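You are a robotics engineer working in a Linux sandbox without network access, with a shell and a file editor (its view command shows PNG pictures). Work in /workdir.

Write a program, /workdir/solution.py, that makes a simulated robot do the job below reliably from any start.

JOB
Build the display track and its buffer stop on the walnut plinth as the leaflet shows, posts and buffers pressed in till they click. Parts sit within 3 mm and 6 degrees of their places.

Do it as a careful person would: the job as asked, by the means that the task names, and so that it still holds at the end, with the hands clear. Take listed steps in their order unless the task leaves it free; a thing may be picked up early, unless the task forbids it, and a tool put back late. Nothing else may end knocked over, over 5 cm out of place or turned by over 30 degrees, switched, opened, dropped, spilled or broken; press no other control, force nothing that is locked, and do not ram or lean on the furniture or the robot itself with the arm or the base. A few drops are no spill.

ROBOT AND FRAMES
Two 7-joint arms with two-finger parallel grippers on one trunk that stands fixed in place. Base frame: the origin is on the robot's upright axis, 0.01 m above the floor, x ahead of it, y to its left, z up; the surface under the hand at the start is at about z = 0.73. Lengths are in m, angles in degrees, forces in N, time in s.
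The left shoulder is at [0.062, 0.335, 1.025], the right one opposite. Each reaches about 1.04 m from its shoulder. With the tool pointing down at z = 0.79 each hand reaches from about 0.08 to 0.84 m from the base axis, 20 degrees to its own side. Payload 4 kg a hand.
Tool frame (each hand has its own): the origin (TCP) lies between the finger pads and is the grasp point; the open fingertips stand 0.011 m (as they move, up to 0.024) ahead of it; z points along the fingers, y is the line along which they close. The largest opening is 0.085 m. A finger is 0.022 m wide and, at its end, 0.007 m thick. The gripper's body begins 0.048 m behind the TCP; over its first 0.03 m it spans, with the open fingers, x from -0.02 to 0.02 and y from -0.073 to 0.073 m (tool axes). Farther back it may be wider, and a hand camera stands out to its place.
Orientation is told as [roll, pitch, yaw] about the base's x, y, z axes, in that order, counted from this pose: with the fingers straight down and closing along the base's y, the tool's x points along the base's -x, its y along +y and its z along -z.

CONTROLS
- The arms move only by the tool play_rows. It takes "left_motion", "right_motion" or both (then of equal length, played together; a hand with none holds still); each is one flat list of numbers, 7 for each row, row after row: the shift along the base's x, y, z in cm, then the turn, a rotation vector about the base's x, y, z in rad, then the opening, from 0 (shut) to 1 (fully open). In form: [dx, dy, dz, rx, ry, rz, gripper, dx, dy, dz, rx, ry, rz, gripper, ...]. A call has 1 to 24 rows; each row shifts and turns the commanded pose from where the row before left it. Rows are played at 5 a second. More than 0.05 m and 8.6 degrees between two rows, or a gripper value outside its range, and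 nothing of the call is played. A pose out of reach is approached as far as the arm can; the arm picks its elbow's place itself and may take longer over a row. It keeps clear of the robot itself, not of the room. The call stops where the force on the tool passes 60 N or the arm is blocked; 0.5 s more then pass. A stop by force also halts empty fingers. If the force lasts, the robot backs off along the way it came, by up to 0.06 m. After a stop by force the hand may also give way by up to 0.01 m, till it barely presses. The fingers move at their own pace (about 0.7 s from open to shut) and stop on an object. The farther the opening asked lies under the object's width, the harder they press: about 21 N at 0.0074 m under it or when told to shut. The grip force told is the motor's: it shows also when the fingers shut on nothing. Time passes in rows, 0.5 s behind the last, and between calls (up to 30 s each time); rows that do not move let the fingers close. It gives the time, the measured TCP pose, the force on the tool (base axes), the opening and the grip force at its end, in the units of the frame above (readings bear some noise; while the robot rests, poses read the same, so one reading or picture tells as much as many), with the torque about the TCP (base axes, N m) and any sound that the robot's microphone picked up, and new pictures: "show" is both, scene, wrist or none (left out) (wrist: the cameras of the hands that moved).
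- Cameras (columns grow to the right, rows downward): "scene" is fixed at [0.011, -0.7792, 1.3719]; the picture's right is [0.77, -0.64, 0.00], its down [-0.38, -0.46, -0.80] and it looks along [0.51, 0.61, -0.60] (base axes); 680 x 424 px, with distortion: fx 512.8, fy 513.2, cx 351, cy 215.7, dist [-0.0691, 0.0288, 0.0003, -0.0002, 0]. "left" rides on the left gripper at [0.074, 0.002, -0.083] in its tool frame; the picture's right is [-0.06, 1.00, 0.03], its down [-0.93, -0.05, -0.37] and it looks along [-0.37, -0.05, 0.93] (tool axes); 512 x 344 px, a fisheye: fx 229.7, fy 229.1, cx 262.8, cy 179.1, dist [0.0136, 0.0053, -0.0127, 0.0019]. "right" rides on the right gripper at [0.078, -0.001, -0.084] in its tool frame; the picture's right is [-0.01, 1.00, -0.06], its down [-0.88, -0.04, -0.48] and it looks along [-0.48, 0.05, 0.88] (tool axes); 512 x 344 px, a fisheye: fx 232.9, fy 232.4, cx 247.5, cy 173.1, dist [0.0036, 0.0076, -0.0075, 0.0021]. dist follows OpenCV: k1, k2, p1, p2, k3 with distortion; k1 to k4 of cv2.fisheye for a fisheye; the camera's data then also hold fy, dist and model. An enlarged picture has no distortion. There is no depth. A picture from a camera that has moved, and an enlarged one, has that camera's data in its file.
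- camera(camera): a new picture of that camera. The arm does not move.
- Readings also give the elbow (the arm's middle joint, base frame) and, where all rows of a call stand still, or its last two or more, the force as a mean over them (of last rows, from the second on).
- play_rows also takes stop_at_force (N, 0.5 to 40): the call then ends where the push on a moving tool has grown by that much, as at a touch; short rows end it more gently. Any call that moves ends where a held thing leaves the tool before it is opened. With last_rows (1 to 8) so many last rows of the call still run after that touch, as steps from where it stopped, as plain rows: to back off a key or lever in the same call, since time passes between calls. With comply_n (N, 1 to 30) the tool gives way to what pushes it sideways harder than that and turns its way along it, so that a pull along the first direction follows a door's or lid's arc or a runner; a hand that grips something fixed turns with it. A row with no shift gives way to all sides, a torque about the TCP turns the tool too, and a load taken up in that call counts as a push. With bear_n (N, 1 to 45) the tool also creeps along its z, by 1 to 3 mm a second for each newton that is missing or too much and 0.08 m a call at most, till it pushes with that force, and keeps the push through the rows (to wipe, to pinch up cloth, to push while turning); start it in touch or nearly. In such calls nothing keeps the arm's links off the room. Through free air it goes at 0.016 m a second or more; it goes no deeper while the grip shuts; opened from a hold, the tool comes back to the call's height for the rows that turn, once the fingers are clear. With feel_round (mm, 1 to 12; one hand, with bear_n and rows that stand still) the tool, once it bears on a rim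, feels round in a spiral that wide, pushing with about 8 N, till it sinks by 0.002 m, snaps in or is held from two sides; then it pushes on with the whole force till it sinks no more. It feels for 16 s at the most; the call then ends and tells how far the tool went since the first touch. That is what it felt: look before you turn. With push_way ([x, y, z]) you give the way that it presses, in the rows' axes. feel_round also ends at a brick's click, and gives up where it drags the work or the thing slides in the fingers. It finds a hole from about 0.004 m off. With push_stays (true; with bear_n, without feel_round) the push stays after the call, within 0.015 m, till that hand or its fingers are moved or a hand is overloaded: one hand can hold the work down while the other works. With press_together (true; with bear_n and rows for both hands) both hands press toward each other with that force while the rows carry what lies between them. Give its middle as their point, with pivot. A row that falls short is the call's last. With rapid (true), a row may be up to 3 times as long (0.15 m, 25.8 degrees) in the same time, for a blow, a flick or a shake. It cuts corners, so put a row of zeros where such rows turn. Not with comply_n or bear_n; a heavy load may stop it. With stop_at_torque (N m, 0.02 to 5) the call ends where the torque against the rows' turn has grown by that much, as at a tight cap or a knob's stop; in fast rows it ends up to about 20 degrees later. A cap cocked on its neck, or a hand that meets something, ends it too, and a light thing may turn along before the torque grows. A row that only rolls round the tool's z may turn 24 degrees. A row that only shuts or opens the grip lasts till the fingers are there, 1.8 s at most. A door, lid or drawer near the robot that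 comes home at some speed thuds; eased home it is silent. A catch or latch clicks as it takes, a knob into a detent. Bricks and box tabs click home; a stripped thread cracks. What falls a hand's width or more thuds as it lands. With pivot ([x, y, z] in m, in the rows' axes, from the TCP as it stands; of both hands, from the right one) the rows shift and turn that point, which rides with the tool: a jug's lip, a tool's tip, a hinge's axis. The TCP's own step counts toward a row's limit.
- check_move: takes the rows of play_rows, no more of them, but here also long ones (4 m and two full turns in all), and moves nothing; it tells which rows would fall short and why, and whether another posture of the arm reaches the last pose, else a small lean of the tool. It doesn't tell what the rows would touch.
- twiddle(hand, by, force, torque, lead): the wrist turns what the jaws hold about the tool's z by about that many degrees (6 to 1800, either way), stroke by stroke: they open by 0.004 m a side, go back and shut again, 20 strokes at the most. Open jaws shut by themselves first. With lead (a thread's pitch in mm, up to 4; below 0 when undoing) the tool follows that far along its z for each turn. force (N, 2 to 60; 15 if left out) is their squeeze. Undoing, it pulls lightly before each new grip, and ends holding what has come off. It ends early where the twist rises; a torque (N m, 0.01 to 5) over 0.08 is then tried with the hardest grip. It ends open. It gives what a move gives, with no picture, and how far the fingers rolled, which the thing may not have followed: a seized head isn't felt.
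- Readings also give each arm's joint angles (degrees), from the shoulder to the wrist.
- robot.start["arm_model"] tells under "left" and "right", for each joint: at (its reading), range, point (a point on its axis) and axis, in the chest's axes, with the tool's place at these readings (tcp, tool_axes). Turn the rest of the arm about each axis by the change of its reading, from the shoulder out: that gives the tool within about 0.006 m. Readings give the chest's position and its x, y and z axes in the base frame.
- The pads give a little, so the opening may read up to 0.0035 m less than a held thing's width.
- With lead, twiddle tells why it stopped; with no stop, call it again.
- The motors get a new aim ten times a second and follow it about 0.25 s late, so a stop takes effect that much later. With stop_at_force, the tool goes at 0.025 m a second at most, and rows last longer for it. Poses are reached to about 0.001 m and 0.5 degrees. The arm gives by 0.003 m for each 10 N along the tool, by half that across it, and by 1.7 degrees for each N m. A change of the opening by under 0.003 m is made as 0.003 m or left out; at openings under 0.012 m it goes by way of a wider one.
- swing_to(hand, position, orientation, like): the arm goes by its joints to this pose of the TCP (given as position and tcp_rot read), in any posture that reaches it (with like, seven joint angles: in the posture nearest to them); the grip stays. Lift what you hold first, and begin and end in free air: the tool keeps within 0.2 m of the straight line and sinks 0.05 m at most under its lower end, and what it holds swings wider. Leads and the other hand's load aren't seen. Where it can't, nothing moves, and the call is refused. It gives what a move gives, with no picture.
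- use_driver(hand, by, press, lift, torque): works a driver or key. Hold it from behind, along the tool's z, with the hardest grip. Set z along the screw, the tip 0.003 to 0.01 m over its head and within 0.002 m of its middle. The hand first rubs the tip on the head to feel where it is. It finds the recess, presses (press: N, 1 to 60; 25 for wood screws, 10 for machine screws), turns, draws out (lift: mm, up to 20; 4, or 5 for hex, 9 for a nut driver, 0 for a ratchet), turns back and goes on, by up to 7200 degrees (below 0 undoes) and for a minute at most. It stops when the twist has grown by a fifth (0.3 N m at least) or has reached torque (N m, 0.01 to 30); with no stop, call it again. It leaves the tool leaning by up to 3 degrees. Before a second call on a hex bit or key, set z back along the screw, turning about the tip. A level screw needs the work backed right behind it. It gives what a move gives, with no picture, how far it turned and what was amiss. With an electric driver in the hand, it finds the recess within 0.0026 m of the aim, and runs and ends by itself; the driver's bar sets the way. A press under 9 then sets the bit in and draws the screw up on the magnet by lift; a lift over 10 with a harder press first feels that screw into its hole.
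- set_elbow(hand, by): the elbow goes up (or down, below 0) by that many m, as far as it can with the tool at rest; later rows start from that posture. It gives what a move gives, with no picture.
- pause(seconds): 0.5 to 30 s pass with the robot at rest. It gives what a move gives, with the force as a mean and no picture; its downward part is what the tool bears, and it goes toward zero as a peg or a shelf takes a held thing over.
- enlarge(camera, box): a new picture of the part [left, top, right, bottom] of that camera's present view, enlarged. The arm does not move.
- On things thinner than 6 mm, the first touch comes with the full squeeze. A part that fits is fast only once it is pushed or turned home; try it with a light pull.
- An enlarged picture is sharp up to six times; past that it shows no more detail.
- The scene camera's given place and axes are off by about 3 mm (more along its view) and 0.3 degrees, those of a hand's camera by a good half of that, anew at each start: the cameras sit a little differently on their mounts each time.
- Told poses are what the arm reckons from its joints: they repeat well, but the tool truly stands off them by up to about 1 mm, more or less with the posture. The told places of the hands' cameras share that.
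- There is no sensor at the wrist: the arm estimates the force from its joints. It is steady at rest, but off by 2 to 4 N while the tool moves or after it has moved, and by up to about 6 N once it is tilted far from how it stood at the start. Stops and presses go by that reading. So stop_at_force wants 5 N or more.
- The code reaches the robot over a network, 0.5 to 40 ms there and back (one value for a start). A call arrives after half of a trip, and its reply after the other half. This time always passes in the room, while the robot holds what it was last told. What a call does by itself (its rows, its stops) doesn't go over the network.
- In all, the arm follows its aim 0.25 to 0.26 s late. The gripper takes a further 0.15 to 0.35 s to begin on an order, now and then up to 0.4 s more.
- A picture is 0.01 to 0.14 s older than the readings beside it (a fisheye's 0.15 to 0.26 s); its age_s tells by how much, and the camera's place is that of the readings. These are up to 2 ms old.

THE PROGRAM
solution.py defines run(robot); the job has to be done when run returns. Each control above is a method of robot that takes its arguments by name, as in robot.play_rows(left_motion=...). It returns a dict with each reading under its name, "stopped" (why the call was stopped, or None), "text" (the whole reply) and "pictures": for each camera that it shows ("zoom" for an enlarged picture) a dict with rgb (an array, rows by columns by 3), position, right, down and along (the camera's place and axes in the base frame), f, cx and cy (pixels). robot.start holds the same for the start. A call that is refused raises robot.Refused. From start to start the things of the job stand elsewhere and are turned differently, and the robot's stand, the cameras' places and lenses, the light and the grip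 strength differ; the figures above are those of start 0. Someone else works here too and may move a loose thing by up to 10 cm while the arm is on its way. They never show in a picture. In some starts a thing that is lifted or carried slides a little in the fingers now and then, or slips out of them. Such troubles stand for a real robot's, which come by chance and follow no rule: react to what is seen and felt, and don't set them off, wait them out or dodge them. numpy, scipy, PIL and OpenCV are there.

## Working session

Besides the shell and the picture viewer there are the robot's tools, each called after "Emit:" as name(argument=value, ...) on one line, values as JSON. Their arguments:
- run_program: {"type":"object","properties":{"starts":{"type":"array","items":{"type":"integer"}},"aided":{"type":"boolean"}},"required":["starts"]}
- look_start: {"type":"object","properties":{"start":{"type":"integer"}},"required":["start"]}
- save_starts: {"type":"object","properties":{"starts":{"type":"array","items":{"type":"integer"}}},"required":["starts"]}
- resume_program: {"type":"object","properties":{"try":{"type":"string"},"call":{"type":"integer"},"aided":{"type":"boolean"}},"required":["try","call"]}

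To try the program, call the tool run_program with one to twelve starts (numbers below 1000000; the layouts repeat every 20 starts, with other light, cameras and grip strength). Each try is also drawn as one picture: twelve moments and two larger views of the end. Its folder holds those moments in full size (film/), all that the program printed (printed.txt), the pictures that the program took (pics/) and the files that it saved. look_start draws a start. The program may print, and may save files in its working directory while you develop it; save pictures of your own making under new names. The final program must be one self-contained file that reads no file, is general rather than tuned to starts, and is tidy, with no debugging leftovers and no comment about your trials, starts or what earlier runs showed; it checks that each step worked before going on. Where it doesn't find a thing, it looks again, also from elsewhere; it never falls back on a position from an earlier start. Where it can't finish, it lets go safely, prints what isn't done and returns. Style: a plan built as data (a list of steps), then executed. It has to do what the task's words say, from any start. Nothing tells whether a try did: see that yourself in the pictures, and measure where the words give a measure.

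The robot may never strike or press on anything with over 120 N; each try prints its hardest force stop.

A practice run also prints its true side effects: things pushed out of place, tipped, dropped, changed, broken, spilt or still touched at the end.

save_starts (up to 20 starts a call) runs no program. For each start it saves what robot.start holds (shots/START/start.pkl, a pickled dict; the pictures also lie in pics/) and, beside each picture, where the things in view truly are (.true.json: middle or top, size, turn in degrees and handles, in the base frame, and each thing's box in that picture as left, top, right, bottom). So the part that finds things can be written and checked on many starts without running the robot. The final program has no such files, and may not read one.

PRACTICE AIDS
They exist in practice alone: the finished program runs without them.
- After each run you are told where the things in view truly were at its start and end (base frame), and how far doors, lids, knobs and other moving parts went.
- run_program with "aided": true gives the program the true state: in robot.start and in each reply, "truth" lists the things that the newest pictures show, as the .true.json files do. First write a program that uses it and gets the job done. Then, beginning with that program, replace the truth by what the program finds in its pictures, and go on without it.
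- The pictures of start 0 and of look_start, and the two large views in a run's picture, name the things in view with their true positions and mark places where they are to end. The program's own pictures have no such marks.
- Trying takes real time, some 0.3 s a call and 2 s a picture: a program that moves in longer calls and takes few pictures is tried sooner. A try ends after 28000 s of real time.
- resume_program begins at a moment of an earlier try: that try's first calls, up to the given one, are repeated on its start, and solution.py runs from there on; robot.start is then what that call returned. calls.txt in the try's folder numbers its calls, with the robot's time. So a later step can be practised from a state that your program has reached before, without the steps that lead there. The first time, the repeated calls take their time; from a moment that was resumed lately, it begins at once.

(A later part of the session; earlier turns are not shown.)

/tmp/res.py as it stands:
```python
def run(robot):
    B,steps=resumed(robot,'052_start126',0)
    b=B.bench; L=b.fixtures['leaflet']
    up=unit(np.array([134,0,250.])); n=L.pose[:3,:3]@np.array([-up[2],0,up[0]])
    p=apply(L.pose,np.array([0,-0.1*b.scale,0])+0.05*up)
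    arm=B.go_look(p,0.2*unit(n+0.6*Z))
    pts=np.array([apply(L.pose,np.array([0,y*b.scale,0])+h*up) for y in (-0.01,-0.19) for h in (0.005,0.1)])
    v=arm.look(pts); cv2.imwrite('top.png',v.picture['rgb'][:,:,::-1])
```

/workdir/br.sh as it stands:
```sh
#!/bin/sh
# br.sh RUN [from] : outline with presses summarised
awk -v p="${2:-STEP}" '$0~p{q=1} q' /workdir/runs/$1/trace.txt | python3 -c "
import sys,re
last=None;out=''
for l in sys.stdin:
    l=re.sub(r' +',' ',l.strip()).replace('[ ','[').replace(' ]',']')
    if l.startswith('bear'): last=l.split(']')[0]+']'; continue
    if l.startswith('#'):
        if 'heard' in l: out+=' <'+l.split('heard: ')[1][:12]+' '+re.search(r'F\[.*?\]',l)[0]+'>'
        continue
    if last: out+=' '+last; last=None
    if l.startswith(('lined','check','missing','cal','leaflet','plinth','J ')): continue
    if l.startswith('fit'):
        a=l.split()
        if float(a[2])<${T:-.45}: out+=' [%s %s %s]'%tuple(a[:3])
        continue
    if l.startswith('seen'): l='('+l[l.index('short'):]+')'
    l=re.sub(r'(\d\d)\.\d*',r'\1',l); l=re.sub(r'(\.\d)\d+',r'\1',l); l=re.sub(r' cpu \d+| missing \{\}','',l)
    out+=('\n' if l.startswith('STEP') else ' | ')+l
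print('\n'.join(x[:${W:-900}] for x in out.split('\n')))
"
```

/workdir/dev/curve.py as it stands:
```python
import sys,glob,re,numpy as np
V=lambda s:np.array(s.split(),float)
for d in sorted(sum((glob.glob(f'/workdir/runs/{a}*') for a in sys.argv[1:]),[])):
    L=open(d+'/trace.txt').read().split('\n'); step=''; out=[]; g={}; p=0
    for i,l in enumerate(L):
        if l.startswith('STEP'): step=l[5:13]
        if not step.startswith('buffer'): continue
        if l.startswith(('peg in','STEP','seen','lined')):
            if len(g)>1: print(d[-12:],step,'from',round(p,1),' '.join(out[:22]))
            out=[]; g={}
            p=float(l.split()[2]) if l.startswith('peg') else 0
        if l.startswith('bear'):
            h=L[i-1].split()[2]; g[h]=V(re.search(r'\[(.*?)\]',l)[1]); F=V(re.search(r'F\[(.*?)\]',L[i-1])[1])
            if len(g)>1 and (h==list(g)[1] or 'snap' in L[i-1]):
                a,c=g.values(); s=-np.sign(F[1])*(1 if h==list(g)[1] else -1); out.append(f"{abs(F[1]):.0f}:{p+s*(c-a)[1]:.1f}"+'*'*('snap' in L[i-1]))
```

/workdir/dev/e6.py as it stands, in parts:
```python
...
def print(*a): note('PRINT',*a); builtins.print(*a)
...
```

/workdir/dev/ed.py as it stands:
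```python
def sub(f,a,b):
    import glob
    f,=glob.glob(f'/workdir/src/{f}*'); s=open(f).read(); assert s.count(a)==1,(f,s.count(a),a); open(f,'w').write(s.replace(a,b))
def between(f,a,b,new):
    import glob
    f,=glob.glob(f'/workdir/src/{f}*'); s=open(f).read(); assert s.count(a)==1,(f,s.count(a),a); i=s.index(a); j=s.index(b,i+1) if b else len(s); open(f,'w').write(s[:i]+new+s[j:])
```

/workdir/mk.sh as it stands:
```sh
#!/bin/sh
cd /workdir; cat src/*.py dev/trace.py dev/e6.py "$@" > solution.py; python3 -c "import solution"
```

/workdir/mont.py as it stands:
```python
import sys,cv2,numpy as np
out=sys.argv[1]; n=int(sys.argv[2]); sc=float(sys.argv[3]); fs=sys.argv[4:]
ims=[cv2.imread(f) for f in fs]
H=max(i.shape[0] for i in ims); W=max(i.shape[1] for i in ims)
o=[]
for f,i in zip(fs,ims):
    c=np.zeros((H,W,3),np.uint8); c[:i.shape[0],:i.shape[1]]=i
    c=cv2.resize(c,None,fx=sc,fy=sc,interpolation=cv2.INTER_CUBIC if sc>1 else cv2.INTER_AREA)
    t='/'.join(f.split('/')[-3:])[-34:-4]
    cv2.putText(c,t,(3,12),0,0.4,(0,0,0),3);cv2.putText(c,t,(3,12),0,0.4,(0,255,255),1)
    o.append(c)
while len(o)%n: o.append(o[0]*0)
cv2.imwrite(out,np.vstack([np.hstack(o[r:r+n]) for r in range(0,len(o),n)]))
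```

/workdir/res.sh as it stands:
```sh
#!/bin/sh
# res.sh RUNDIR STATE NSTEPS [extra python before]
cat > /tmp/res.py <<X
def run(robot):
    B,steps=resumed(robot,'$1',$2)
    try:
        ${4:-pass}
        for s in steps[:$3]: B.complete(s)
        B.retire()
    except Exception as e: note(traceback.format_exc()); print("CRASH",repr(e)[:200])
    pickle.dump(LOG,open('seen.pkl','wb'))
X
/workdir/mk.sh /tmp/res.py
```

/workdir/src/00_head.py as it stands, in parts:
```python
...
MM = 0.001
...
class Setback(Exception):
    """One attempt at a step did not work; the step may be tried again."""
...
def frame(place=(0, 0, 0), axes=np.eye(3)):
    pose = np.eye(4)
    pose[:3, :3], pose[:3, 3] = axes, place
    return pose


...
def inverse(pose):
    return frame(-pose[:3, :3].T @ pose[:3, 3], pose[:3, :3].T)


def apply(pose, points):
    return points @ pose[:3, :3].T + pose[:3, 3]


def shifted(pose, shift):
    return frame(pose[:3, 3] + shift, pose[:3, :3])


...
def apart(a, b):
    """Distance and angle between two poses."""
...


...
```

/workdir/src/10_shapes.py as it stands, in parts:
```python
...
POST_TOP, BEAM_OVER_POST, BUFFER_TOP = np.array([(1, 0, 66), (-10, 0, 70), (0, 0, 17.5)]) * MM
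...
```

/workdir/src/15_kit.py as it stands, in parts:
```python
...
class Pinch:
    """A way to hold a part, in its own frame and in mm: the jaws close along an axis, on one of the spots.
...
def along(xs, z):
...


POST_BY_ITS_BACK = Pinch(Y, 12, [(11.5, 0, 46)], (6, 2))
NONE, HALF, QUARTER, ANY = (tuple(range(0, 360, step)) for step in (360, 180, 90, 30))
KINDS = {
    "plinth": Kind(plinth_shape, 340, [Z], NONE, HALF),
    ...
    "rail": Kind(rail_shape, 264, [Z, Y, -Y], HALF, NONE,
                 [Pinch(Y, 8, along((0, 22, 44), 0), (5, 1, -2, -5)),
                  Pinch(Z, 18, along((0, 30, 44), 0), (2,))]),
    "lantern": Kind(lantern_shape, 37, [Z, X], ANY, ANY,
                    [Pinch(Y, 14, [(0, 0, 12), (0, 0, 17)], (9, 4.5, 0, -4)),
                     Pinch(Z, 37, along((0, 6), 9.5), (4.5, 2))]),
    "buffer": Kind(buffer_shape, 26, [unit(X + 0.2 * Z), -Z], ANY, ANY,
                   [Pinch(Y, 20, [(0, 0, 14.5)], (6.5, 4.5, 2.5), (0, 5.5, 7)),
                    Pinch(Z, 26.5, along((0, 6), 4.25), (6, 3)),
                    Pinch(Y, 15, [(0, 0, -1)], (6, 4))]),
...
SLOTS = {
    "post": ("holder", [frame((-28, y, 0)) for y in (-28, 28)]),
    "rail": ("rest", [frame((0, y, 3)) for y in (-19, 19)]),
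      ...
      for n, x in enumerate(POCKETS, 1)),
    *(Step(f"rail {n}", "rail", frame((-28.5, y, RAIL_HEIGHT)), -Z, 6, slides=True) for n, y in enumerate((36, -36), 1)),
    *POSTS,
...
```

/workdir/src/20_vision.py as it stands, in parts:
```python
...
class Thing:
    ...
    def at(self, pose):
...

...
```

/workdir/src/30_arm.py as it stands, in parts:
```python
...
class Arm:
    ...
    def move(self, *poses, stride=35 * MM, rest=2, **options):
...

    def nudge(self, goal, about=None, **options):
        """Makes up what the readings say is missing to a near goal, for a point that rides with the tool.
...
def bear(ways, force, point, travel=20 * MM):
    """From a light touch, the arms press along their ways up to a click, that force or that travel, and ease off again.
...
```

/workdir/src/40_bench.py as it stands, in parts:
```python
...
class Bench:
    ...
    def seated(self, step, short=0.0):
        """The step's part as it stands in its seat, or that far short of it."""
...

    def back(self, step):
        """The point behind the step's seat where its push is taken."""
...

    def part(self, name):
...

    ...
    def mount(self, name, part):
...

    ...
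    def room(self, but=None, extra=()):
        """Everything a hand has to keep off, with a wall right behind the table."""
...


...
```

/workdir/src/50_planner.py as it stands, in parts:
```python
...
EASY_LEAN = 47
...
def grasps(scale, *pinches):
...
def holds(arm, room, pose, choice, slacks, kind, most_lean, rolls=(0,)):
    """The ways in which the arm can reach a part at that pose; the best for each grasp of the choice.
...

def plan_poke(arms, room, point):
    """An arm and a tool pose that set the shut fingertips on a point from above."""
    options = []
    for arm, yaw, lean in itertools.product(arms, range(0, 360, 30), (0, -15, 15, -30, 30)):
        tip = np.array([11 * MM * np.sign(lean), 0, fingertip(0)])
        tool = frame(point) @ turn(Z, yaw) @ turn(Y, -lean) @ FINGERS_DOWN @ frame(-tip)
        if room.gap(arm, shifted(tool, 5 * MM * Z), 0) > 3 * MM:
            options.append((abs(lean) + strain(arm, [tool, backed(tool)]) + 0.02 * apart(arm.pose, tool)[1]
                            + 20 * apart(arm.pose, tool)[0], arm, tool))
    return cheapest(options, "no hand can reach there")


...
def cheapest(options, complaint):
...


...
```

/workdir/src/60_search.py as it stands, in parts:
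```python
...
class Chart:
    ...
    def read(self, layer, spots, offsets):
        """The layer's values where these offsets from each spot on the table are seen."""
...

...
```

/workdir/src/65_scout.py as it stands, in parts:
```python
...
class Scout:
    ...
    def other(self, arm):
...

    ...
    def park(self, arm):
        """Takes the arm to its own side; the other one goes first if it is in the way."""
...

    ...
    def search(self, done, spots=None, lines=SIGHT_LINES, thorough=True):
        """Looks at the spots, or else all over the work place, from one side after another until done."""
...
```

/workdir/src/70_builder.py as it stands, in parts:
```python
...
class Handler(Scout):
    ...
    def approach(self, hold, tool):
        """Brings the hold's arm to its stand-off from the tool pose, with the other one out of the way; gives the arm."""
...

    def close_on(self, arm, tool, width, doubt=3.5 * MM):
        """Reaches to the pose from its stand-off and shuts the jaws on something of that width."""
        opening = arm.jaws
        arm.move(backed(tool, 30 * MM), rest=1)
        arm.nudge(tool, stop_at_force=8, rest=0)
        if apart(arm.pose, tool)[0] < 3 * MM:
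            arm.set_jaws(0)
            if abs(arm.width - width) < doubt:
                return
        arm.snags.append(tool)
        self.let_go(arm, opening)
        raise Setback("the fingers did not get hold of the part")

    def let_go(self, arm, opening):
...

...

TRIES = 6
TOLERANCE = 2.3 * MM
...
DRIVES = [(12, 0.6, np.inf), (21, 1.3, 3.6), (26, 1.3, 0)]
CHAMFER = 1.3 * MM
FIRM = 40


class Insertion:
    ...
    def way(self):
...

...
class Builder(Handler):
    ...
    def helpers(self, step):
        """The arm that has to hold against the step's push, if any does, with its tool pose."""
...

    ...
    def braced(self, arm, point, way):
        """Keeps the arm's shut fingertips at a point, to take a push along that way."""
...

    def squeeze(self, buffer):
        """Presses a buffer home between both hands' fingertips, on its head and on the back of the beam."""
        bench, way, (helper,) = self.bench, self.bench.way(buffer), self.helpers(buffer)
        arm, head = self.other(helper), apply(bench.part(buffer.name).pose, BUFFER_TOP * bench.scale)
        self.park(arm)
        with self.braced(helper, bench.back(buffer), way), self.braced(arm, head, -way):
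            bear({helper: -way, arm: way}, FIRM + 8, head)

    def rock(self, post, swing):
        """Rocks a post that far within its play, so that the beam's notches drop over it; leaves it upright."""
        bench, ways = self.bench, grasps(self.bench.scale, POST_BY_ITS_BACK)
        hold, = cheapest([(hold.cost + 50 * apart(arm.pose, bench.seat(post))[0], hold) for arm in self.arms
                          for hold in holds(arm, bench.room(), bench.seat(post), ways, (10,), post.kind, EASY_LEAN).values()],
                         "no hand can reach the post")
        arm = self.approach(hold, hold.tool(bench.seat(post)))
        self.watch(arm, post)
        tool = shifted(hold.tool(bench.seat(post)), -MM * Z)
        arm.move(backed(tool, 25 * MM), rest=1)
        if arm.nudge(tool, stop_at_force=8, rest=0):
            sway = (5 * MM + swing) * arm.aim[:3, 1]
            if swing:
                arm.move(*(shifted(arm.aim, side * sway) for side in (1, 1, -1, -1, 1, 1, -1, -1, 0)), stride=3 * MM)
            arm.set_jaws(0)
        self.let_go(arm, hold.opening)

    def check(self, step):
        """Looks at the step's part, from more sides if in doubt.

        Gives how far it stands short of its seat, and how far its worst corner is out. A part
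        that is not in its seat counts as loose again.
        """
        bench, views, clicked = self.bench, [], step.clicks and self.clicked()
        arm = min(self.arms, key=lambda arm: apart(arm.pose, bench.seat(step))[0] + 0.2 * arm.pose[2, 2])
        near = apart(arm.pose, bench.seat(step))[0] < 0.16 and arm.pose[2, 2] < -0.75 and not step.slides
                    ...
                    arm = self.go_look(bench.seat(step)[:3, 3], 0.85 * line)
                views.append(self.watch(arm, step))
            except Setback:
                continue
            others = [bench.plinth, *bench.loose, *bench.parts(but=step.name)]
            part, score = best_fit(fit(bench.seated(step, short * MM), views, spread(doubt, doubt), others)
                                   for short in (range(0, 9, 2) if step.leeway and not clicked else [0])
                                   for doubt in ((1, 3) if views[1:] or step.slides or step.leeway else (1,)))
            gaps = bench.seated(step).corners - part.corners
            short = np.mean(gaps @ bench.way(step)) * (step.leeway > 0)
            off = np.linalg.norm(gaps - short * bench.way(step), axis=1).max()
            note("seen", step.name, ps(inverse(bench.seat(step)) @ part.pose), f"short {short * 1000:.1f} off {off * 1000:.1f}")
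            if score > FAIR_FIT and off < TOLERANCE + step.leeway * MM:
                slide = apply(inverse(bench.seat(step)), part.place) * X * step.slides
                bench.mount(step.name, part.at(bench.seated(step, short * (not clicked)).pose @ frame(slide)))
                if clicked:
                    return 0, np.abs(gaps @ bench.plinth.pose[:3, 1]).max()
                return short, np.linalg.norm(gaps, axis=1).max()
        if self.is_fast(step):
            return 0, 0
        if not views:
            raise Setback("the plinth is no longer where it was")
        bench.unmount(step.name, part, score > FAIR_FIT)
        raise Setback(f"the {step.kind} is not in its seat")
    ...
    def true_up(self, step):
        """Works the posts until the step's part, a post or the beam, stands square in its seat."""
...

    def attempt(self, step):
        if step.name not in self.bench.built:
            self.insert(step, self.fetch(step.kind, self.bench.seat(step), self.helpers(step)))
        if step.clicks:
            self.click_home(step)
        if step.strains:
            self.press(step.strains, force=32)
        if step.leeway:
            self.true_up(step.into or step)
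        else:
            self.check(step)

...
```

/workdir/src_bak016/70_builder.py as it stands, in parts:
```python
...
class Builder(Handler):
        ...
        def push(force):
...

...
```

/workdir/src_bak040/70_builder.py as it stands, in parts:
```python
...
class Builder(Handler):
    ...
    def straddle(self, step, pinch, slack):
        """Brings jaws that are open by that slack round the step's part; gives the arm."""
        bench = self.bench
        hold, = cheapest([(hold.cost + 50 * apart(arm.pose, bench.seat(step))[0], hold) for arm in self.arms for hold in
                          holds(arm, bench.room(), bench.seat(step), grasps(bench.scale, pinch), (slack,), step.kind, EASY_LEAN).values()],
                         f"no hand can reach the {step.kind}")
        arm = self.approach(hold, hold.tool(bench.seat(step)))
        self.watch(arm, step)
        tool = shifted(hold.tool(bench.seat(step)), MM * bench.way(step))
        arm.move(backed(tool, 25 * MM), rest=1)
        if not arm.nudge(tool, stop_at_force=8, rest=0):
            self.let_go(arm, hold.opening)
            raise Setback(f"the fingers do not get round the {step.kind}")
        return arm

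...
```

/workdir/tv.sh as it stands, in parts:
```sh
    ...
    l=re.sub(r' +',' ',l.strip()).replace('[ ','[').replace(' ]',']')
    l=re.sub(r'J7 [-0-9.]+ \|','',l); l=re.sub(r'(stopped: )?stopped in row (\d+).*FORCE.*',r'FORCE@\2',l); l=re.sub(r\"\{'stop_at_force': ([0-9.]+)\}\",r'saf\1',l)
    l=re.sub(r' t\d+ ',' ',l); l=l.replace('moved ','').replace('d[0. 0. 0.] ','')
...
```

View /tmp/m.png

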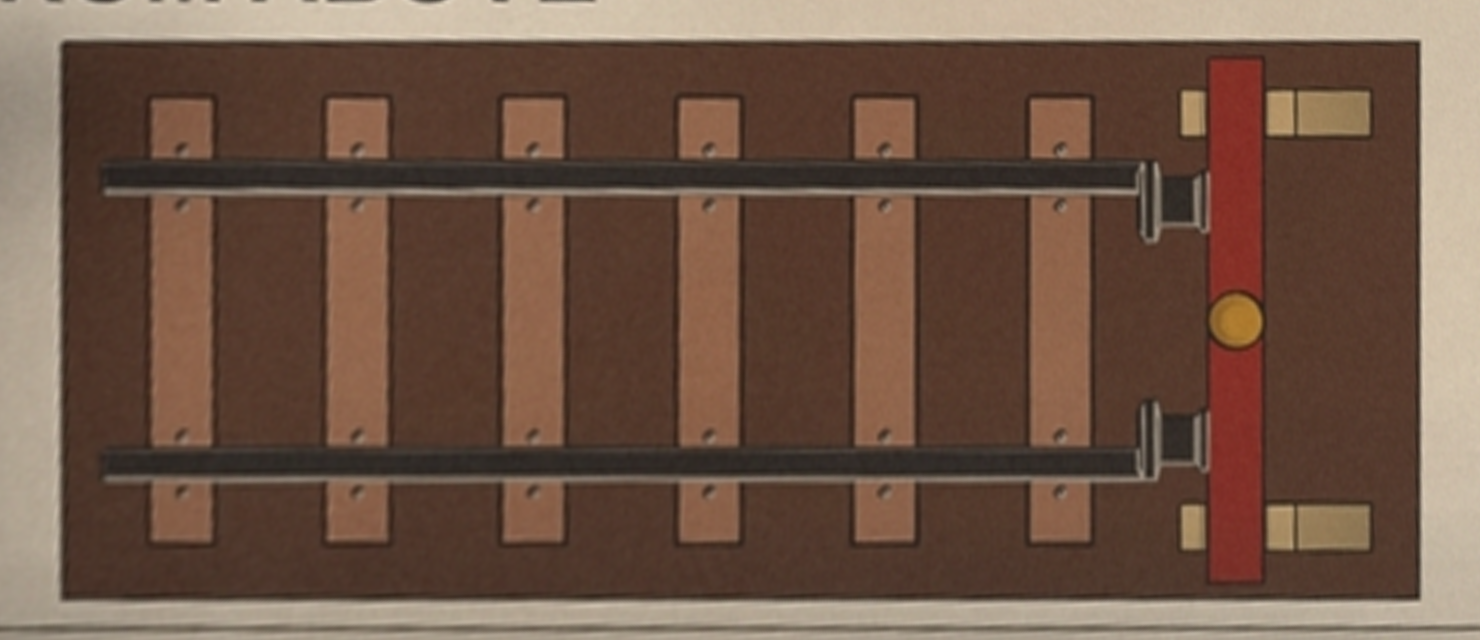

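```bash
cd /workdir && for r in 052_start127 052_start125 023_start110 023_start113; do grep -B7 "did not get hold" runs/$r/trace.txt | sed 's/  */ /g; s/J7 [-0-9.]* |//; s/stopped in row/STOP/; s/(.* hand): .*//; s/stops so far: .//' | cut -c1-150 | grep -E "fit|PRINT|stop_at|g[1-9][0-9]" ; echo; done
```

```text
 fit124 beam 0.81 moved [-0.47 0.02 -0.11] [ 0.67 -0.31 0.05]
 #426 t540 r n1 d[ 0.14 -0.88 -30.25] {'stop_at_force': 8} -> [ 594.5 -318. 776.2] F[0.4 0.8 1.4] w37.3 g0.2  STOP 1 
PRINT beam: the fingers did not get hold of the part
 fit175 buffer 0.66 moved [ 0.79 -0.07 0.16] [-0.46 -0.02 0.38]
 #584 t791 l n1 d[ 14.19 3.56 -26.1 ] {'stop_at_force': 8} -> [ 715.2 -113. 769.3] F[-0.3 0.8 0.5] w41.2 g0.0  
 #585 t793 l n5 d[0. 0. 0.] -> [ 715.4 -113.5 770.9] F[-0.7 0.3 2.8] w18.7 g90.7  
PRINT buffer 2: the fingers did not get hold of the part
 fit177 buffer 0.65 moved [-1.94 3.43 -0.03] [-0.06 0.37 1.91]
 #601 t826 r n1 d[ 12.33 5.22 -25.49] {'stop_at_force': 8} -> [ 710.9 -111.7 767.8] F[0.3 0.3 3.4] w41.2 g0.1  
 #602 t828 r n5 d[0. 0. 0.] -> [ 711.3 -113. 767.9] F[-0.5 -1.9 4.9] w18.7 g91.3  
PRINT buffer 2: the fingers did not get hold of the part
 fit179 buffer 0.53 moved [-2.95 1.69 -0.91] [ 1.56 -0.16 -2.75]
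 fit180 buffer 0.66 moved [-3.65 0.92 0.04] [-0.07 -1.06 -5.28]
 #616 t857 r n1 d[ 7.28 2.62 -29.28] {'stop_at_force': 8} -> [ 708. -109.5 780. ] F[ 0.9 -0.9 1.9] w41.6 g0.2  STOP 1 
PRINT buffer 2: the fingers did not get hold of the part

 fit15 sleeper 0.85 moved [-1.17 1.51 0.26] [0.26 0.07 0.01]
 #151 t189 l n1 d[ 1.03 -0.97 -30.23] {'stop_at_force': 8} -> [572.4 456.5 768.9] F[-0.3 -1.2 2.3] w29.3 g0.4  
 #152 t191 l n5 d[0. 0. 0.] -> [572.4 456.5 768.9] F[-0.4 -1.2 2.2] w0.0 g74.2  
PRINT sleeper 3: the fingers did not get hold of the part

 fit37 sleeper 0.79 moved [0.87 1.52 0.93] [-0.03 -0.02 0.1 ]
 #262 t346 l n1 d[ -1.4 -0.67 -30.29] {'stop_at_force': 8} -> [760.4 373.1 802.5] F[-2.1 -0.9 -0.8] w29.5 g0.1  STOP 1 
PRINT sleeper 6: the fingers did not get hold of the part

 fit22 sleeper 0.74 moved [-0.15 2.17 0.31] [0.37 0.11 0.05]
 #164 t201 l n1 d[ 0.82 -0.87 -29.62] {'stop_at_force': 8} -> [592.3 130.3 763.4] F[ 0.1 -0.3 2.7] w29.6 g0.0  
 #165 t203 l n5 d[0. 0. 0.] -> [592.3 130.4 763.4] F[-0.3 -0.4 2.7] w0.0 g75.6  
PRINT sleeper 4: the fingers did not get hold of the part
```

```bash
cd /workdir && grep -hE "#(426|616) " runs/052_start127/trace.txt | cut -c100-520; grep -h "#262 " runs/023_start110/trace.txt | cut -c100-520; python3 mont.py /tmp/m.png 4 0.7 runs/052_start127/f{124,175,177,180}.jpg runs/052_start125/f015.jpg runs/023_start110/f037.jpg runs/023_start113/f022.jpg; ./br.sh 052_start125 "STEP sleeper 3" | head -3;  ./br.sh 023_start113 "STEP sleeper 4" | head -3; ./br.sh 023_start110 "STEP sleeper 6" | head -3
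```

```text
.4] w37.3 g0.2 J7 -0.8 | stopped in row 1 (right hand): FORCE's line, as far along as the tool got
  1.9] w41.6 g0.2 J7 33.8 | stopped in row 1 (right hand): FORCE's line, as far along as the tool got
.8] w29.5 g0.1 J7 8.6 | stopped in row 1 (left hand): FORCE's line, as far along as the tool got

STEP sleeper 3 call 144 state 2 | PLAN sleeper at [573 454 745] up [-0. -0.0 1.] left lean 1 c11 -> left lean 0 c10 | PRINT sleeper 3: the fingers did not get hold of the part
STEP sleeper 3 call 160 state 3 | PLAN sleeper at [572 456 745] up [-0. -0.0 1.] left lean 1 c11 -> left lean 0 c10 [fit17 sleeper 0.02] [fit18 sleeper 0.01] | FOUND state 4 | PLAN sleeper at [660 492 745] up [0. -0.0 1.] left lean 1 c11 -> left lean 0 c10 | (short 0.0 off 0.5)

STEP sleeper 4 call 156 state 3 | PLAN sleeper at [592 127 740] up [-0. 0.0 1.] left lean 1 c11 -> left lean 0 c13 | PRINT sleeper 4: the fingers did not get hold of the part
STEP sleeper 4 call 175 state 4 | PLAN sleeper at [589 201 740] up [-0. -0.0 1.] left lean 1 c11 -> left lean 0 c13 | (short 0.0 off 0.7)

STEP sleeper 6 call 255 state 5 missing {'buffer': 1} | PLAN sleeper at [758 370 755] up [-0. 0.0 1.] left lean 0 c14 -> left lean 0 c10 | PRINT sleeper 6: the fingers did not get hold of the part
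STEP sleeper 6 call 270 state 6 missing {'buffer': 1} | PLAN sleeper at [759 371 756] up [-0. 0.0 1.] left lean 15 c24 -> left lean 15 c23 | (short -0.0 off 0.2)
```

View /tmp/m.png

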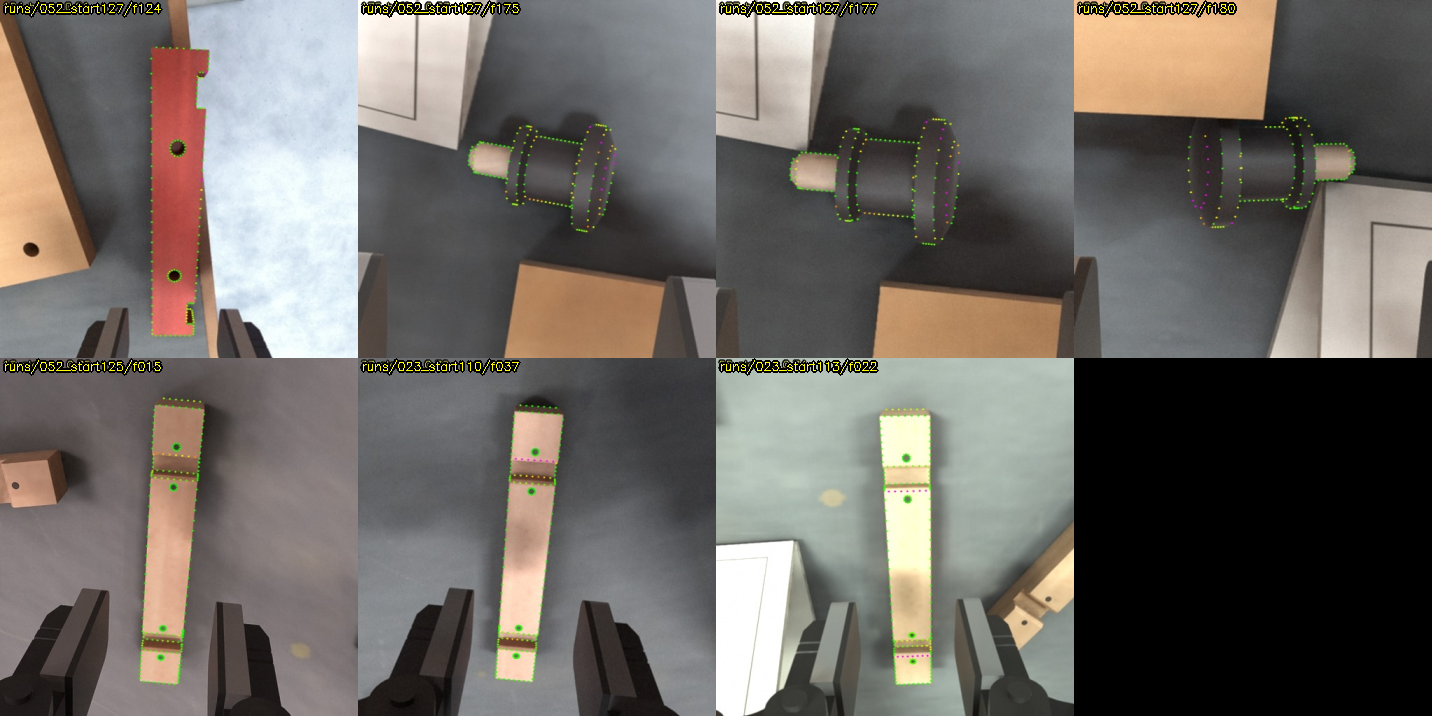

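```bash
cd /workdir && export OMP_NUM_THREADS=1 && python3 - <<'E'
exec(open('dev/ed.py').read())
sub('15','Pinch(Z, 37, along((0, 6), 9.5), (4.5, 2))','Pinch(Z, 37, [(0, 0, 9.5)], (4.5, 2), (0, -6, 6))')
sub('15','Pinch(Z, 26.5, along((0, 6), 4.25), (6, 3))','Pinch(Z, 26.5, [(0, 0, 4.25)], (6, 4, 2.5), (0, -6, 6))')
sub('15','frame((-28.5, y','frame((-28, y')
sub('15','''POST_BY_ITS_BACK = Pinch(Y, 12, [(11.5, 0, 46)], (6, 2))
''','''POST_BY_ITS_BACK = Pinch(Y, 12, [(11.5, 0, 46)], (6, 2))
RAIL_BY_ITS_HEAD = Pinch(Y, 8, along((0, 22, 44), 0), (5, 1, -2, -5))
''')
sub('15','''                 [Pinch(Y, 8, along((0, 22, 44), 0), (5, 1, -2, -5)),
                  Pinch(Z''','''                 [RAIL_BY_ITS_HEAD, Pinch(Z''')
sub('50','''def plan_poke(''','''def plan_pinch(bench, arms, step, pinch):
    """A hold with that pinch on a step's part in its seat."""
    seat, choice = bench.seat(step), grasps(bench.scale, pinch)
    return cheapest([(hold.cost + 50 * apart(arm.pose, seat)[0], hold) for arm in arms
                     for hold in holds(arm, bench.room(), seat, choice, (10,), step.kind, EASY_LEAN).values()],
                    f"no hand can reach the {step.kind}")[0]


def plan_poke(''')
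sub('70','''        bench, ways = self.bench, grasps(self.bench.scale, POST_BY_ITS_BACK)
        hold, = cheapest([(hold.cost + 50 * apart(arm.pose, bench.seat(post))[0], hold) for arm in self.arms
                          for hold in holds(arm, bench.room(), bench.seat(post), ways, (10,), post.kind, EASY_LEAN).values()],
                         "no hand can reach the post")
''','''        bench, hold = self.bench, plan_pinch(self.bench, self.arms, post, POST_BY_ITS_BACK)
''')
sub('70','''    def check(self, step):''','''    def slide(self, rail, shift):
        hold = plan_pinch(self.bench, self.arms, rail, RAIL_BY_ITS_HEAD)
        tool = hold.tool(self.bench.seat(rail))
        arm = self.approach(hold, tool)
        self.close_on(arm, tool, hold.grasp.width)
        goal = shifted(arm.pose, shift)
        for _ in range(2):
            arm.nudge(goal)
        self.let_go(arm, hold.opening)

    def check(self, step):''')
sub('70','''            gaps = bench.seated(step).corners - part.corners
''','''            gaps = bench.seated(step).corners - part.corners
            gaps -= np.outer(np.minimum(gaps @ bench.way(step), 0), bench.way(step))
''')
sub('70','''                slide = apply(inverse(bench.seat(step)), part.place) * X * step.slides
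                bench.mount(step.name, part.at(bench.seated(step, short * (not clicked)).pose @ frame(slide)))
''','''                bench.mount(step.name, part.at(shifted(bench.seat(step), -short * (not clicked) * free)))
''')
sub('70','''            short = np.mean(gaps @ bench.way(step)) * (step.leeway > 0)
            off = np.linalg.norm(gaps - short * bench.way(step), axis=1).max()
''','''            free = bench.seat(step)[:3, 0] if step.slides else bench.way(step) * (step.leeway > 0)
            short = np.mean(gaps @ free)
            off = np.linalg.norm(gaps - short * free, axis=1).max()
''')
sub('70','''    def attempt(self, step):''','''    def centre(self, rail):
        """Slides a rail along its seat until its ends are where they belong."""
        for limit in (1, 1.3, 1.6, 2):
            short = self.check(rail)[0]
            if abs(short) < limit * MM:
                return
            self.slide(rail, short * self.bench.seat(rail)[:3, 0])
        raise Setback("the rail is not centred")

    def attempt(self, step):''')
sub('70','''        if step.leeway:
            self.true_up(step.into or step)
''','''        if step.slides:
            self.centre(step)
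        elif step.leeway:
            self.true_up(step.into or step)
''')
sub('70','''        arm.nudge(tool, stop_at_force=8, rest=0)
        if apart(arm.pose, tool)[0] < 3 * MM:
''','''        if not arm.nudge(tool, stop_at_force=8, rest=0):
            arm.nudge(tool, stride=3 * MM, stop_at_force=8, rest=0)
        if apart(arm.pose, tool)[0] < 3 * MM:
''')
sub('70','TRIES = 6','TRIES = 8')
E
sed -n '/    def check(self, step)/,/    def click_home/p' src/70_builder.py; ./res.sh 052_start127 6 2
```

```text
    def check(self, step):
        """Looks at the step's part, from more sides if in doubt.

        Gives how far it stands short of its seat, and how far its worst corner is out. A part
        that is not in its seat counts as loose again.
        """
        bench, views, clicked = self.bench, [], step.clicks and self.clicked()
        arm = min(self.arms, key=lambda arm: apart(arm.pose, bench.seat(step))[0] + 0.2 * arm.pose[2, 2])
        near = apart(arm.pose, bench.seat(step))[0] < 0.16 and arm.pose[2, 2] < -0.75 and not step.slides
        for line in [None] * bool(near) + list(SIGHT_LINES[[0, 4]]):
            try:
                if line is not None:
                    arm = self.go_look(bench.seat(step)[:3, 3], 0.85 * line)
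                views.append(self.watch(arm, step))
            except Setback:
                continue
            others = [bench.plinth, *bench.loose, *bench.parts(but=step.name)]
            part, score = best_fit(fit(bench.seated(step, short * MM), views, spread(doubt, doubt), others)
                                   for short in (range(0, 9, 2) if step.leeway and not clicked else [0])
                                   for doubt in ((1, 3) if views[1:] or step.slides or step.leeway else (1,)))
            gaps = bench.seated(step).corners - part.corners
            gaps -= np.outer(np.minimum(gaps @ bench.way(step), 0), bench.way(step))
            free = bench.seat(step)[:3, 0] if step.slides else bench.way(step) * (step.leeway > 0)
            short = np.mean(gaps @ free)
            off = np.linalg.norm(gaps - short * free, axis=1).max()
            note("seen", step.name, ps(inverse(bench.seat(step)) @ part.pose), f"short {short * 1000:.1f} off {off * 1000:.1f}")
            if score > FAIR_FIT and off < TOLERANCE + step.leeway * MM:
                bench.mount(step.name, part.at(shifted(bench.seat(step), -short * (not clicked) * free)))
                if clicked:
                    return 0, np.abs(gaps @ bench.plinth.pose[:3, 1]).max()
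                return short, np.linalg.norm(gaps, axis=1).max()
        if self.is_fast(step):
            return 0, 0
        if not views:
            raise Setback("the plinth is no longer where it was")
        bench.unmount(step.name, part, score > FAIR_FIT)
        raise Setback(f"the {step.kind} is not in its seat")

    def click_home(self, step):
```

Emit:
resume_program(try="052_start127", call=236)

```text
start 127: the program ran to its end; ended at 352 s after 48 calls; force stops 0; side effects: none; picture: runs/054_start127/film.png
truly, at the start (base frame, m): walnut track plinth middle [0.581, 0.1, 0.749], turned -89.0 degrees; oak sleeper middle [0.507, 0.563, 0.747], turned 53.0 degrees; oak sleeper middle [0.448, 0.332, 0.747], turned -79.0 degrees; oak sleeper middle [0.541, 0.413, 0.747], turned -92.0 degrees; oak sleeper middle [0.597, 0.345, 0.747], turned -68.0 degrees; oak sleeper middle [0.712, 0.508, 0.747], turned -166.0 degrees; oak sleeper middle [0.432, 0.403, 0.747], turned 141.0 degrees; black rail middle [0.436, 0.055, 0.754], turned -86.0 degrees; black rail middle [0.476, 0.058, 0.754], turned -86.0 degrees; red stop beam middle [0.632, -0.319, 0.746], turned -1.0 degrees; brass stop lantern middle [0.512, -0.13, 0.758], turned -164.0 degrees; buffer stop post middle [0.622, -0.173, 0.785], turned 103.0 degrees; buffer stop post middle [0.679, -0.16, 0.785], turned 103.0 degrees; black buffer middle [0.727, -0.11, 0.747], turned 149.0 degrees; black buffer middle [0.607, -0.089, 0.747], turned 94.0 degrees; grooved rail holder middle [0.456, 0.057, 0.745], turned -86.0 degrees
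truly, at the end (base frame, m): walnut track plinth middle [0.581, 0.1, 0.749], turned -89.0 degrees; oak sleeper middle [0.583, 0.016, 0.763], turned 91.0 degrees; oak sleeper middle [0.579, 0.2, 0.763], turned -89.0 degrees; oak sleeper middle [0.58, 0.154, 0.763], turned -89.0 degrees; oak sleeper middle [0.582, 0.062, 0.763], turned 91.0 degrees; oak sleeper middle [0.578, 0.246, 0.763], turned 91.0 degrees; oak sleeper middle [0.581, 0.108, 0.763], turned -89.0 degrees; black rail middle [0.618, 0.13, 0.774], turned -89.0 degrees; black rail middle [0.543, 0.127, 0.774], turned -89.0 degrees; red stop beam middle [0.632, -0.319, 0.746], turned -1.0 degrees; brass stop lantern middle [0.512, -0.13, 0.758], turned -164.0 degrees; buffer stop post middle [0.622, -0.173, 0.785], turned 103.0 degrees; buffer stop post middle [0.679, -0.16, 0.785], turned 103.0 degrees; black buffer middle [0.727, -0.11, 0.747], turned 149.0 degrees; black buffer middle [0.607, -0.089, 0.747], turned 94.0 degrees; black pin cap middle [0.355, 0.578, 0.746], turned -81.0 degrees
```

```bash
cd /workdir && ./br.sh 054_start127; for r in 121 122 124 125 126; do echo == $r; W=700 T=.2 ./br.sh 052_start$r "STEP post 1" | sed 's/ at \[[^]]*\] up \[[^]]*\]//g; s/ bear \[[^]]*\]//g; s/ call [0-9]* state [0-9]*//; s/ stops s//g; s/\(STOP\|MEET\) \[[^]]*\]\( \[[^]]*\]\)\?/\1/g; s/ lean//g; s/PLAN [a-z]*//g'; done
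```

```text
STEP rail 1 call 236 state 0 | PLAN rail at [436 55 754] up [-0. -0. 1.] left lean 0 c10 -> left lean 0 c10 | (short -0.3 off 0.6)
STEP rail 2 call 258 state 1 | PLAN rail at [475 58 754] up [0. 0. 1.] left lean 0 c10 -> left lean 0 c10 | (short -0.5 off 0.9)
== 121

STEP post 1 |  right 0 c0 -> right 0 c0 |  right 0 c0 -> right 0 c0 |  right 3 c1 -> right 0 c0 |  right 0 c0 -> right 0 c0 <snap stopped F[2. 0.6 3.1]> | (short 1.0 off 1.4)
STEP post 2 |  right 3 c1 -> right 0 c0 |  right 0 c0 -> right 0 c0 <snap stopped F[3.6 -1. 2.1]> | (short 1.3 off 1.0)
STEP beam |  right 0 c51 -> left 15 c15 MEET | (short 2.4 off 2.3) [fit119 beam 0.16] [fit121 beam 0.15] | (short -0.2 off 0.7)
STEP buffer 1 |  left 4 c10 -> left 15 c11 | peg in 1.1 | peg in 2.6 slid 0.4 <snap F[5.4 -24.8 3.4]> [fit148 beam 0.19] | (short 0.1 off 0.7)
STEP buffer 2 |  right 4 c1 -> right 4 c1 STOP | FOUND state 13 |  left 5 c12 -> left 15 c11 | peg in 0.7 | peg in 1.6 slid 0.2 | peg in 4.0 slid 0.5 | (short 3.7 off 1.4) | SQUEEZE call 549 state 14 <snap F[-10.1 32.9 5.4]> | (short 0.0 off 0.7)
STEP lantern |  right 0 c0 -> right 0 c0 | (short 0.0 off 0.8)
== 122

STEP post 1 |  right 0 c0 -> right 0 c9 |  right 0 c0 -> right 0 c9 |  right 3 c1 -> right 0 c9 <snap F[-5.6 -1.6 16.7]> | (short 0.6 off 1.9)
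STEP post 2 |  right 3 c1 -> right 0 c0 |  right 0 c0 -> right 0 c0 <snap F[-5.1 0.8 19.7]> | (short 1.4 off 1.7)
STEP beam |  left 0 c51 -> right 15 c13 MEET | NO ROUTE left [657 454 820] [179 0. 5.9] [477 394 841] [-131 13 -169] | PRINT beam: the beam slipped out of the fingers
STEP beam missing {'beam': 1} | FOUND state 12 |  left 2 c52 -> right 15 c13 MEET | NO ROUTE left [652 421 820] [179 0.7 3.9] [439 394 832] [136 -10 -11] | (short -0.2 off 0.9)
STEP buffer 1 |  right 4 c2 -> right 4 c1 STOP | FOUND state 14 |  left 4 c7 -> left 15 c10 | peg in 1.3 | peg in 4.3 slid 0.2 <snap F[2.4 -24.5 1.3]> [fit137 beam 0.19] | (short 0.1 off 0.3)
STEP buffer 2 |  right 11 c51 -> right 11 c51 STOP | FOUND state 16 |  left 5 c7 -> left 15 c10 | peg in 1.1 | peg in 4.9 slid 0.1 <snap F[0.4 16.9 1.3]> | NO ROUTE right [611 -95 855] [-179 59 -79] [320 -500 987] [180 0. 90] | (short -0.1 off 0.3)
STEP lantern |  right 30 c12 -> right 30 c12 | (short 0.0 off 0.3)
== 124

STEP post 1 |  right 0 c0 -> right 0 c0 |  right 0 c0 -> right 0 c0 <snap F[-5.9 0.6 21.3]> | (short 0.6 off 0.7)
STEP post 2 |  right 3 c1 -> right 0 c0 <snap F[-8.3 -2.5 24.2]> | (short 1.0 off 1.4)
STEP beam |  right 1 c52 -> left 45 c33 MEET | (short 4.9 off 0.8) [fit120 beam 0.12] [fit122 beam 0.10] | (short -0.2 off 1.0)
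STEP buffer 1 |  right 11 c7 -> right 11 c24 STOP | FOUND state 14 |  left 49 c39 -> left 60 c49 | peg in 0.1 | peg in 0.2 | peg in -0.4 | peg in -0.4 | peg in -0.1 | peg in 0.8 | peg in 3.8 slid 0.3 | peg in 3.7 slid 0.7 | (short 4.3 off 2.1) | SQUEEZE call 565 state 15 | (short 4.0 off 2.8) | SQUEEZE call 617 state 16 <snap F[-3.1 1.7 -0.1]> [fit197 beam 0.15] | (short 0.1 off 0.4)
STEP buffer 2 |  right 4 c26 -> right 4 c15 STOP | FOUND state 18 |  left 20 c21 -> left 30 c37 | suppressed no hand can look there | peg in 1.7 | peg in 4.0 slid 0.2 <snap F[-0.4 18.8 -2.3]> [fit223 beam 0.18] | (short -0.1 off 0.4)
STEP lantern |  right 15 c13 -> right 15 c6 | (short 0.0 off 0.5)
== 125

STEP post 1 |  right 0 c0 -> right 0 c1 |  right 0 c0 -> right 0 c1 |  right 3 c1 -> right 0 c1 |  right 0 c0 -> right 0 c1 <snap F[-1.2 -0.3 9.9]> | (short 0.3 off 0.2)
STEP post 2 |  right 3 c1 -> right 0 c0 |  right 0 c0 -> right 0 c0 <snap F[-1.3 -0.4 10.]> | (short 1.3 off 1.0)
STEP beam |  left 0 c51 -> right 15 c13 MEET | (short 0.1 off 0.7)
STEP buffer 1 |  left 19 c27 -> left 30 c25 [fit117 buffer 0.04] [fit118 buffer 0.04] | FOUND state 15 |  right 4 c2 -> right 4 c2 STOP | FOUND state 16 |  left 5 c6 -> left 15 c10 | peg in 1.0 | peg in 4.8 slid 0.1 <snap F[-2.4 13.8 2.4]> [fit145 beam 0.16] | (short -0.1 off 0.3)
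STEP buffer 2 |  right 12 c52 -> right 32 c60 STOP | FOUND state 18 |  left 5 c6 -> left 15 c10 | peg in 1.0 <snap F[-4.3 9.3 3.3]> [fit169 beam 0.17] | (short 0.0 off 0.4)
STEP lantern |  right 0 c5 -> right 0 c0 | (short 0.0 off 0.7)
== 126

STEP post 1 |  right 0 c0 -> right 0 c0 <snap F[-0.8 -1.5 10.9]> | (short 1.6 off 1.0)
STEP post 2 |  right 0 c0 -> right 0 c3 <snap F[-4.5 -3.7 18.4]> | (short 0.7 off 0.4)
STEP beam |  right 0 c58 -> left 15 c8 MEET | (short 0.5 off 1.0) [fit114 beam 0.15] [fit116 beam 0.17] | (short 0.3 off 0.4)
STEP buffer 1 |  left 4 c12 -> left 15 c10 | peg in 2.0 <snap F[6.1 -15. 1.3]> [fit138 beam 0.15] | (short 0.6 off 0.3)
STEP buffer 2 |  left 19 c32 -> left 30 c26 | peg in 1.9 <snap F[-1.6 11.5 0.4]> [fit160 beam 0.14] | (short -0.4 off 0.4)
STEP lantern |  right 0 c0 -> right 0 c0 | (short 0.0 off 0.5)
```

```bash
cd /workdir && python3 dev/curve.py 052_start124; grep -E "^seen buffer 1|fit(17[0-9]|18[0-9]|16[0-9]) (beam|work)" runs/052_start124/trace.txt | sed 's/  */ /g'; awk '/SQUEEZE call 565/{q=1} /SQUEEZE call 617/{q=0} q' runs/052_start124/trace.txt | sed 's/  */ /g' | python3 -c "
import sys,re
L=[l.strip() for l in sys.stdin]
for a,b in zip(L,L[1:]):
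    if b.startswith('bear'): print(a.split()[0],a.split()[2],re.search(r'F\[.*?\]',a)[0],b[5:],'BLOCKED'*('blocked' in a))
    elif 'stop_at' in a: print(a[:140])
"
```

```text
052_start124 buffer 1 from 0.9 6:0.2 7:0.9 9:1.0 10:1.7 12:2.0 15:3.0
052_start124 buffer 1 from 3.9 5:4.2 6:4.1 10:4.1 13:4.2 16:4.4 18:4.7 21:5.2 24:5.9
052_start124 buffer 1 from 0 0:2.5 3:2.7 6:3.0 7:2.8 10:3.0 14:3.1 16:3.4 20:3.2 24:3.6 29:3.8 34:4.2 1:3.8
052_start124 buffer 1 from 0 0:-0.3 2:0.0 4:0.2 7:0.5 12:0.9 15:1.1 21:1.1 26:1.5 32:1.5 36:1.5 42:1.7 2:4.2*
052_start124 buffer 2 from 1.8 3:2.0 5:2.4 8:2.9 13:3.7 15:4.1
052_start124 buffer 2 from 4.0 6:4.0 9:4.3 12:4.1 13:4.3 16:4.8 20:5.5 19:8.6*
 fit160 work 0.55 moved [ 0.14 -1.16 0.97] [-0.26 -0.13 -0.05]
 fit161 work 0.55 moved [ 0.16 -1.19 0.93] [-0.27 -0.11 -0.07]
 fit162 beam 0.92 moved [0.19 0.22 0.4 ] [ 0.09 -0.22 0.01]
 fit164 work 0.69 moved [-0.12 -0.34 0.67] [ 0.39 0.14 -0.18]
 fit165 beam 0.90 moved [-0.12 -0.01 0.34] [-0.48 -0.03 -0.07]
seen buffer 1 [-0.61 -0.07 4.3 ] [ 0.48 -4.64 -0.03] short 4.3 off 2.1
 fit176 work 0.64 moved [ 0.06 -0.18 0.4 ] [ 0.11 -0.3 0.01]
 fit177 beam 0.91 moved [-0.2 -0.06 0.14] [ 0.08 -0.03 0.14]
seen buffer 1 [-1.3 0.2 3.98] [-2.59 -3.91 0.08] short 4.0 off 2.8
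 fit188 work 0.72 moved [-1.04 -0.53 -0.76] [-0.22 0.12 -0.44]
 fit189 beam 0.86 moved [-0.28 0.06 0.08] [ 0.17 -0.04 -0.2 ]
#570 t832 r n4 d[1.33 6.78 0.17] {'stop_at_force': 8} -> [ 657.9 -304.2 827.2] F[-0.1 -1.6 0.6] w0.0 g24.0 J7 -51.8 |
#576 t843 l n5 d[-0.57 -8.25 -0.75] {'stop_at_force': 8} -> [ 674.3 -215.1 826.9] F[ 0.1 -2.2 -0.6] w0.0 g24.5 J7 -77.6 |
#577 r F[ 0.1 0. -0.3] [ 0.61 1.48 -0.3 ] [ 0. 0. -0.1] 
#578 l F[ 1. 0.5 -0.4] [-0.65 -1.01 -0.4 ] [-0. 0. 0.1] 
#579 r F[ 0.9 -1.8 0.7] [0.61 1.38 0. ] [ 0. 0. -0.1] 
#580 l F[-0.3 3.2 -2.7] [-0.2 -1.3 -0.05] [ 0.1 -0.01 -0. ] 
#581 r F[-0.2 -4.4 1.1] [0.91 1.37 0.09] [-0.1 0.01 -0.1 ] 
#582 l F[-0.4 5.5 -2.2] [ 1.44 -1.58 0.4 ] [-0.15 0.37 -0.3 ] 
#583 r F[ 1. -6.5 0.5] [ 0.91 1.31 -0.11] [-0.21 -0.07 -0.37] 
#584 l F[2.9 6.6 0.7] [ 0.35 -1.53 0.15] [-0.09 0.06 0.31] 
#585 r F[-2.2 -9. 0.5] [0.62 1.49 0.44] [ 0.28 -0.14 -0.57] 
#586 l F[2.6 9.9 0.4] [ 0.35 -1.48 -0.4 ] [ 0.2 -0.03 -0.1 ] 
#587 r F[ -2.5 -10.2 -0.2] [0.43 1.56 0.41] [ 0.11 0.04 -0.21] 
#588 l F[ 1.7 13.5 1.3] [ 0.3 -1.51 -0.66] [-0.3 0.04 0. ] 
#589 r F[ -5. -13.1 1.8] [0.33 1.68 0.4 ] [ 0.11 0.09 -0.13] 
#590 l F[ 1.6 16.4 0.5] [ 0.75 -1.72 -0.4 ] [-0.19 0.08 0.11] 
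#591 r F[ -4.3 -17. 1.8] [1.14 1.51 0.4 ] [ 0.01 0.05 -0.41] 
#592 l F[ 5.4 19.7 0.6] [ 0.8 -1.72 -0.44] [0.3 0.01 0.41] 
#593 r F[ -4.4 -22.5 2.6] [0.59 1.7 0.29] [-0.11 -0.04 0.01] 
#594 l F[ 3.4 24.4 0.9] [ 0.52 -1.87 -0.59] [ 0.41 0.05 -0.17] 
#595 r F[ -4.3 -27.2 4.2] [0.89 1.64 0.09] [-0.22 -0.12 -0.26] 
#596 l F[ 6.3 28.6 1. ] [ 0.41 -2.11 -0.2 ] [-0.19 0.13 0.03] 
#597 r F[ -7.1 -31.9 5.3] [ 0.13 1.69 -0.35] [-0.38 0.2 0.06] 
#598 l F[ 6.5 34. 0.3] [ 0.39 -2.49 -0.65] [ 0.09 -0.11 -0.03] 
#599 r F[ -8.8 -37.9 6.3] [0.17 1.83 0.01] [-0.01 -0.1 0.13] 
#600 l F[-1.7 1.3 -1.9] [ 0.01 -1.95 -0.64] [ 0.69 -0.09 -0.2 ] BLOCKED
```

```bash
cd /workdir && export OMP_NUM_THREADS=1 && python3 - <<'E'
exec(open('dev/ed.py').read())
between('70','    def squeeze(','    def rock(','''    def squeeze(self, buffer):
        """Presses a buffer home between both hands' fingertips, on its head and on the back of the beam.

        Half in, it droops and would jam, so its head is first raised under a light push.
        """
        bench, way, (helper,) = self.bench, self.bench.way(buffer), self.helpers(buffer)
        arm, head = self.other(helper), apply(bench.part(buffer.name).pose, BUFFER_TOP * bench.scale)
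        self.park(arm)
        with self.braced(helper, bench.back(buffer), way), self.braced(arm, head - DROOP / 2 * Z, -way):
            helper.move(shifted(helper.aim, -4 * MM * way), rest=0)
            arm.move(shifted(arm.aim, 4 * MM * way), shifted(arm.aim, 5 * MM * way + DROOP * Z), stride=2 * MM)
            bear({helper: -way, arm: way}, FIRM + 5, head)

''')
sub('70','CHAMFER = 1.3 * MM\n','CHAMFER = 1.3 * MM\nDROOP = 2 * MM\n')
E
./res.sh 052_start124 15 0 "B.squeeze(steps[0])"
```

```text
(no output)
```

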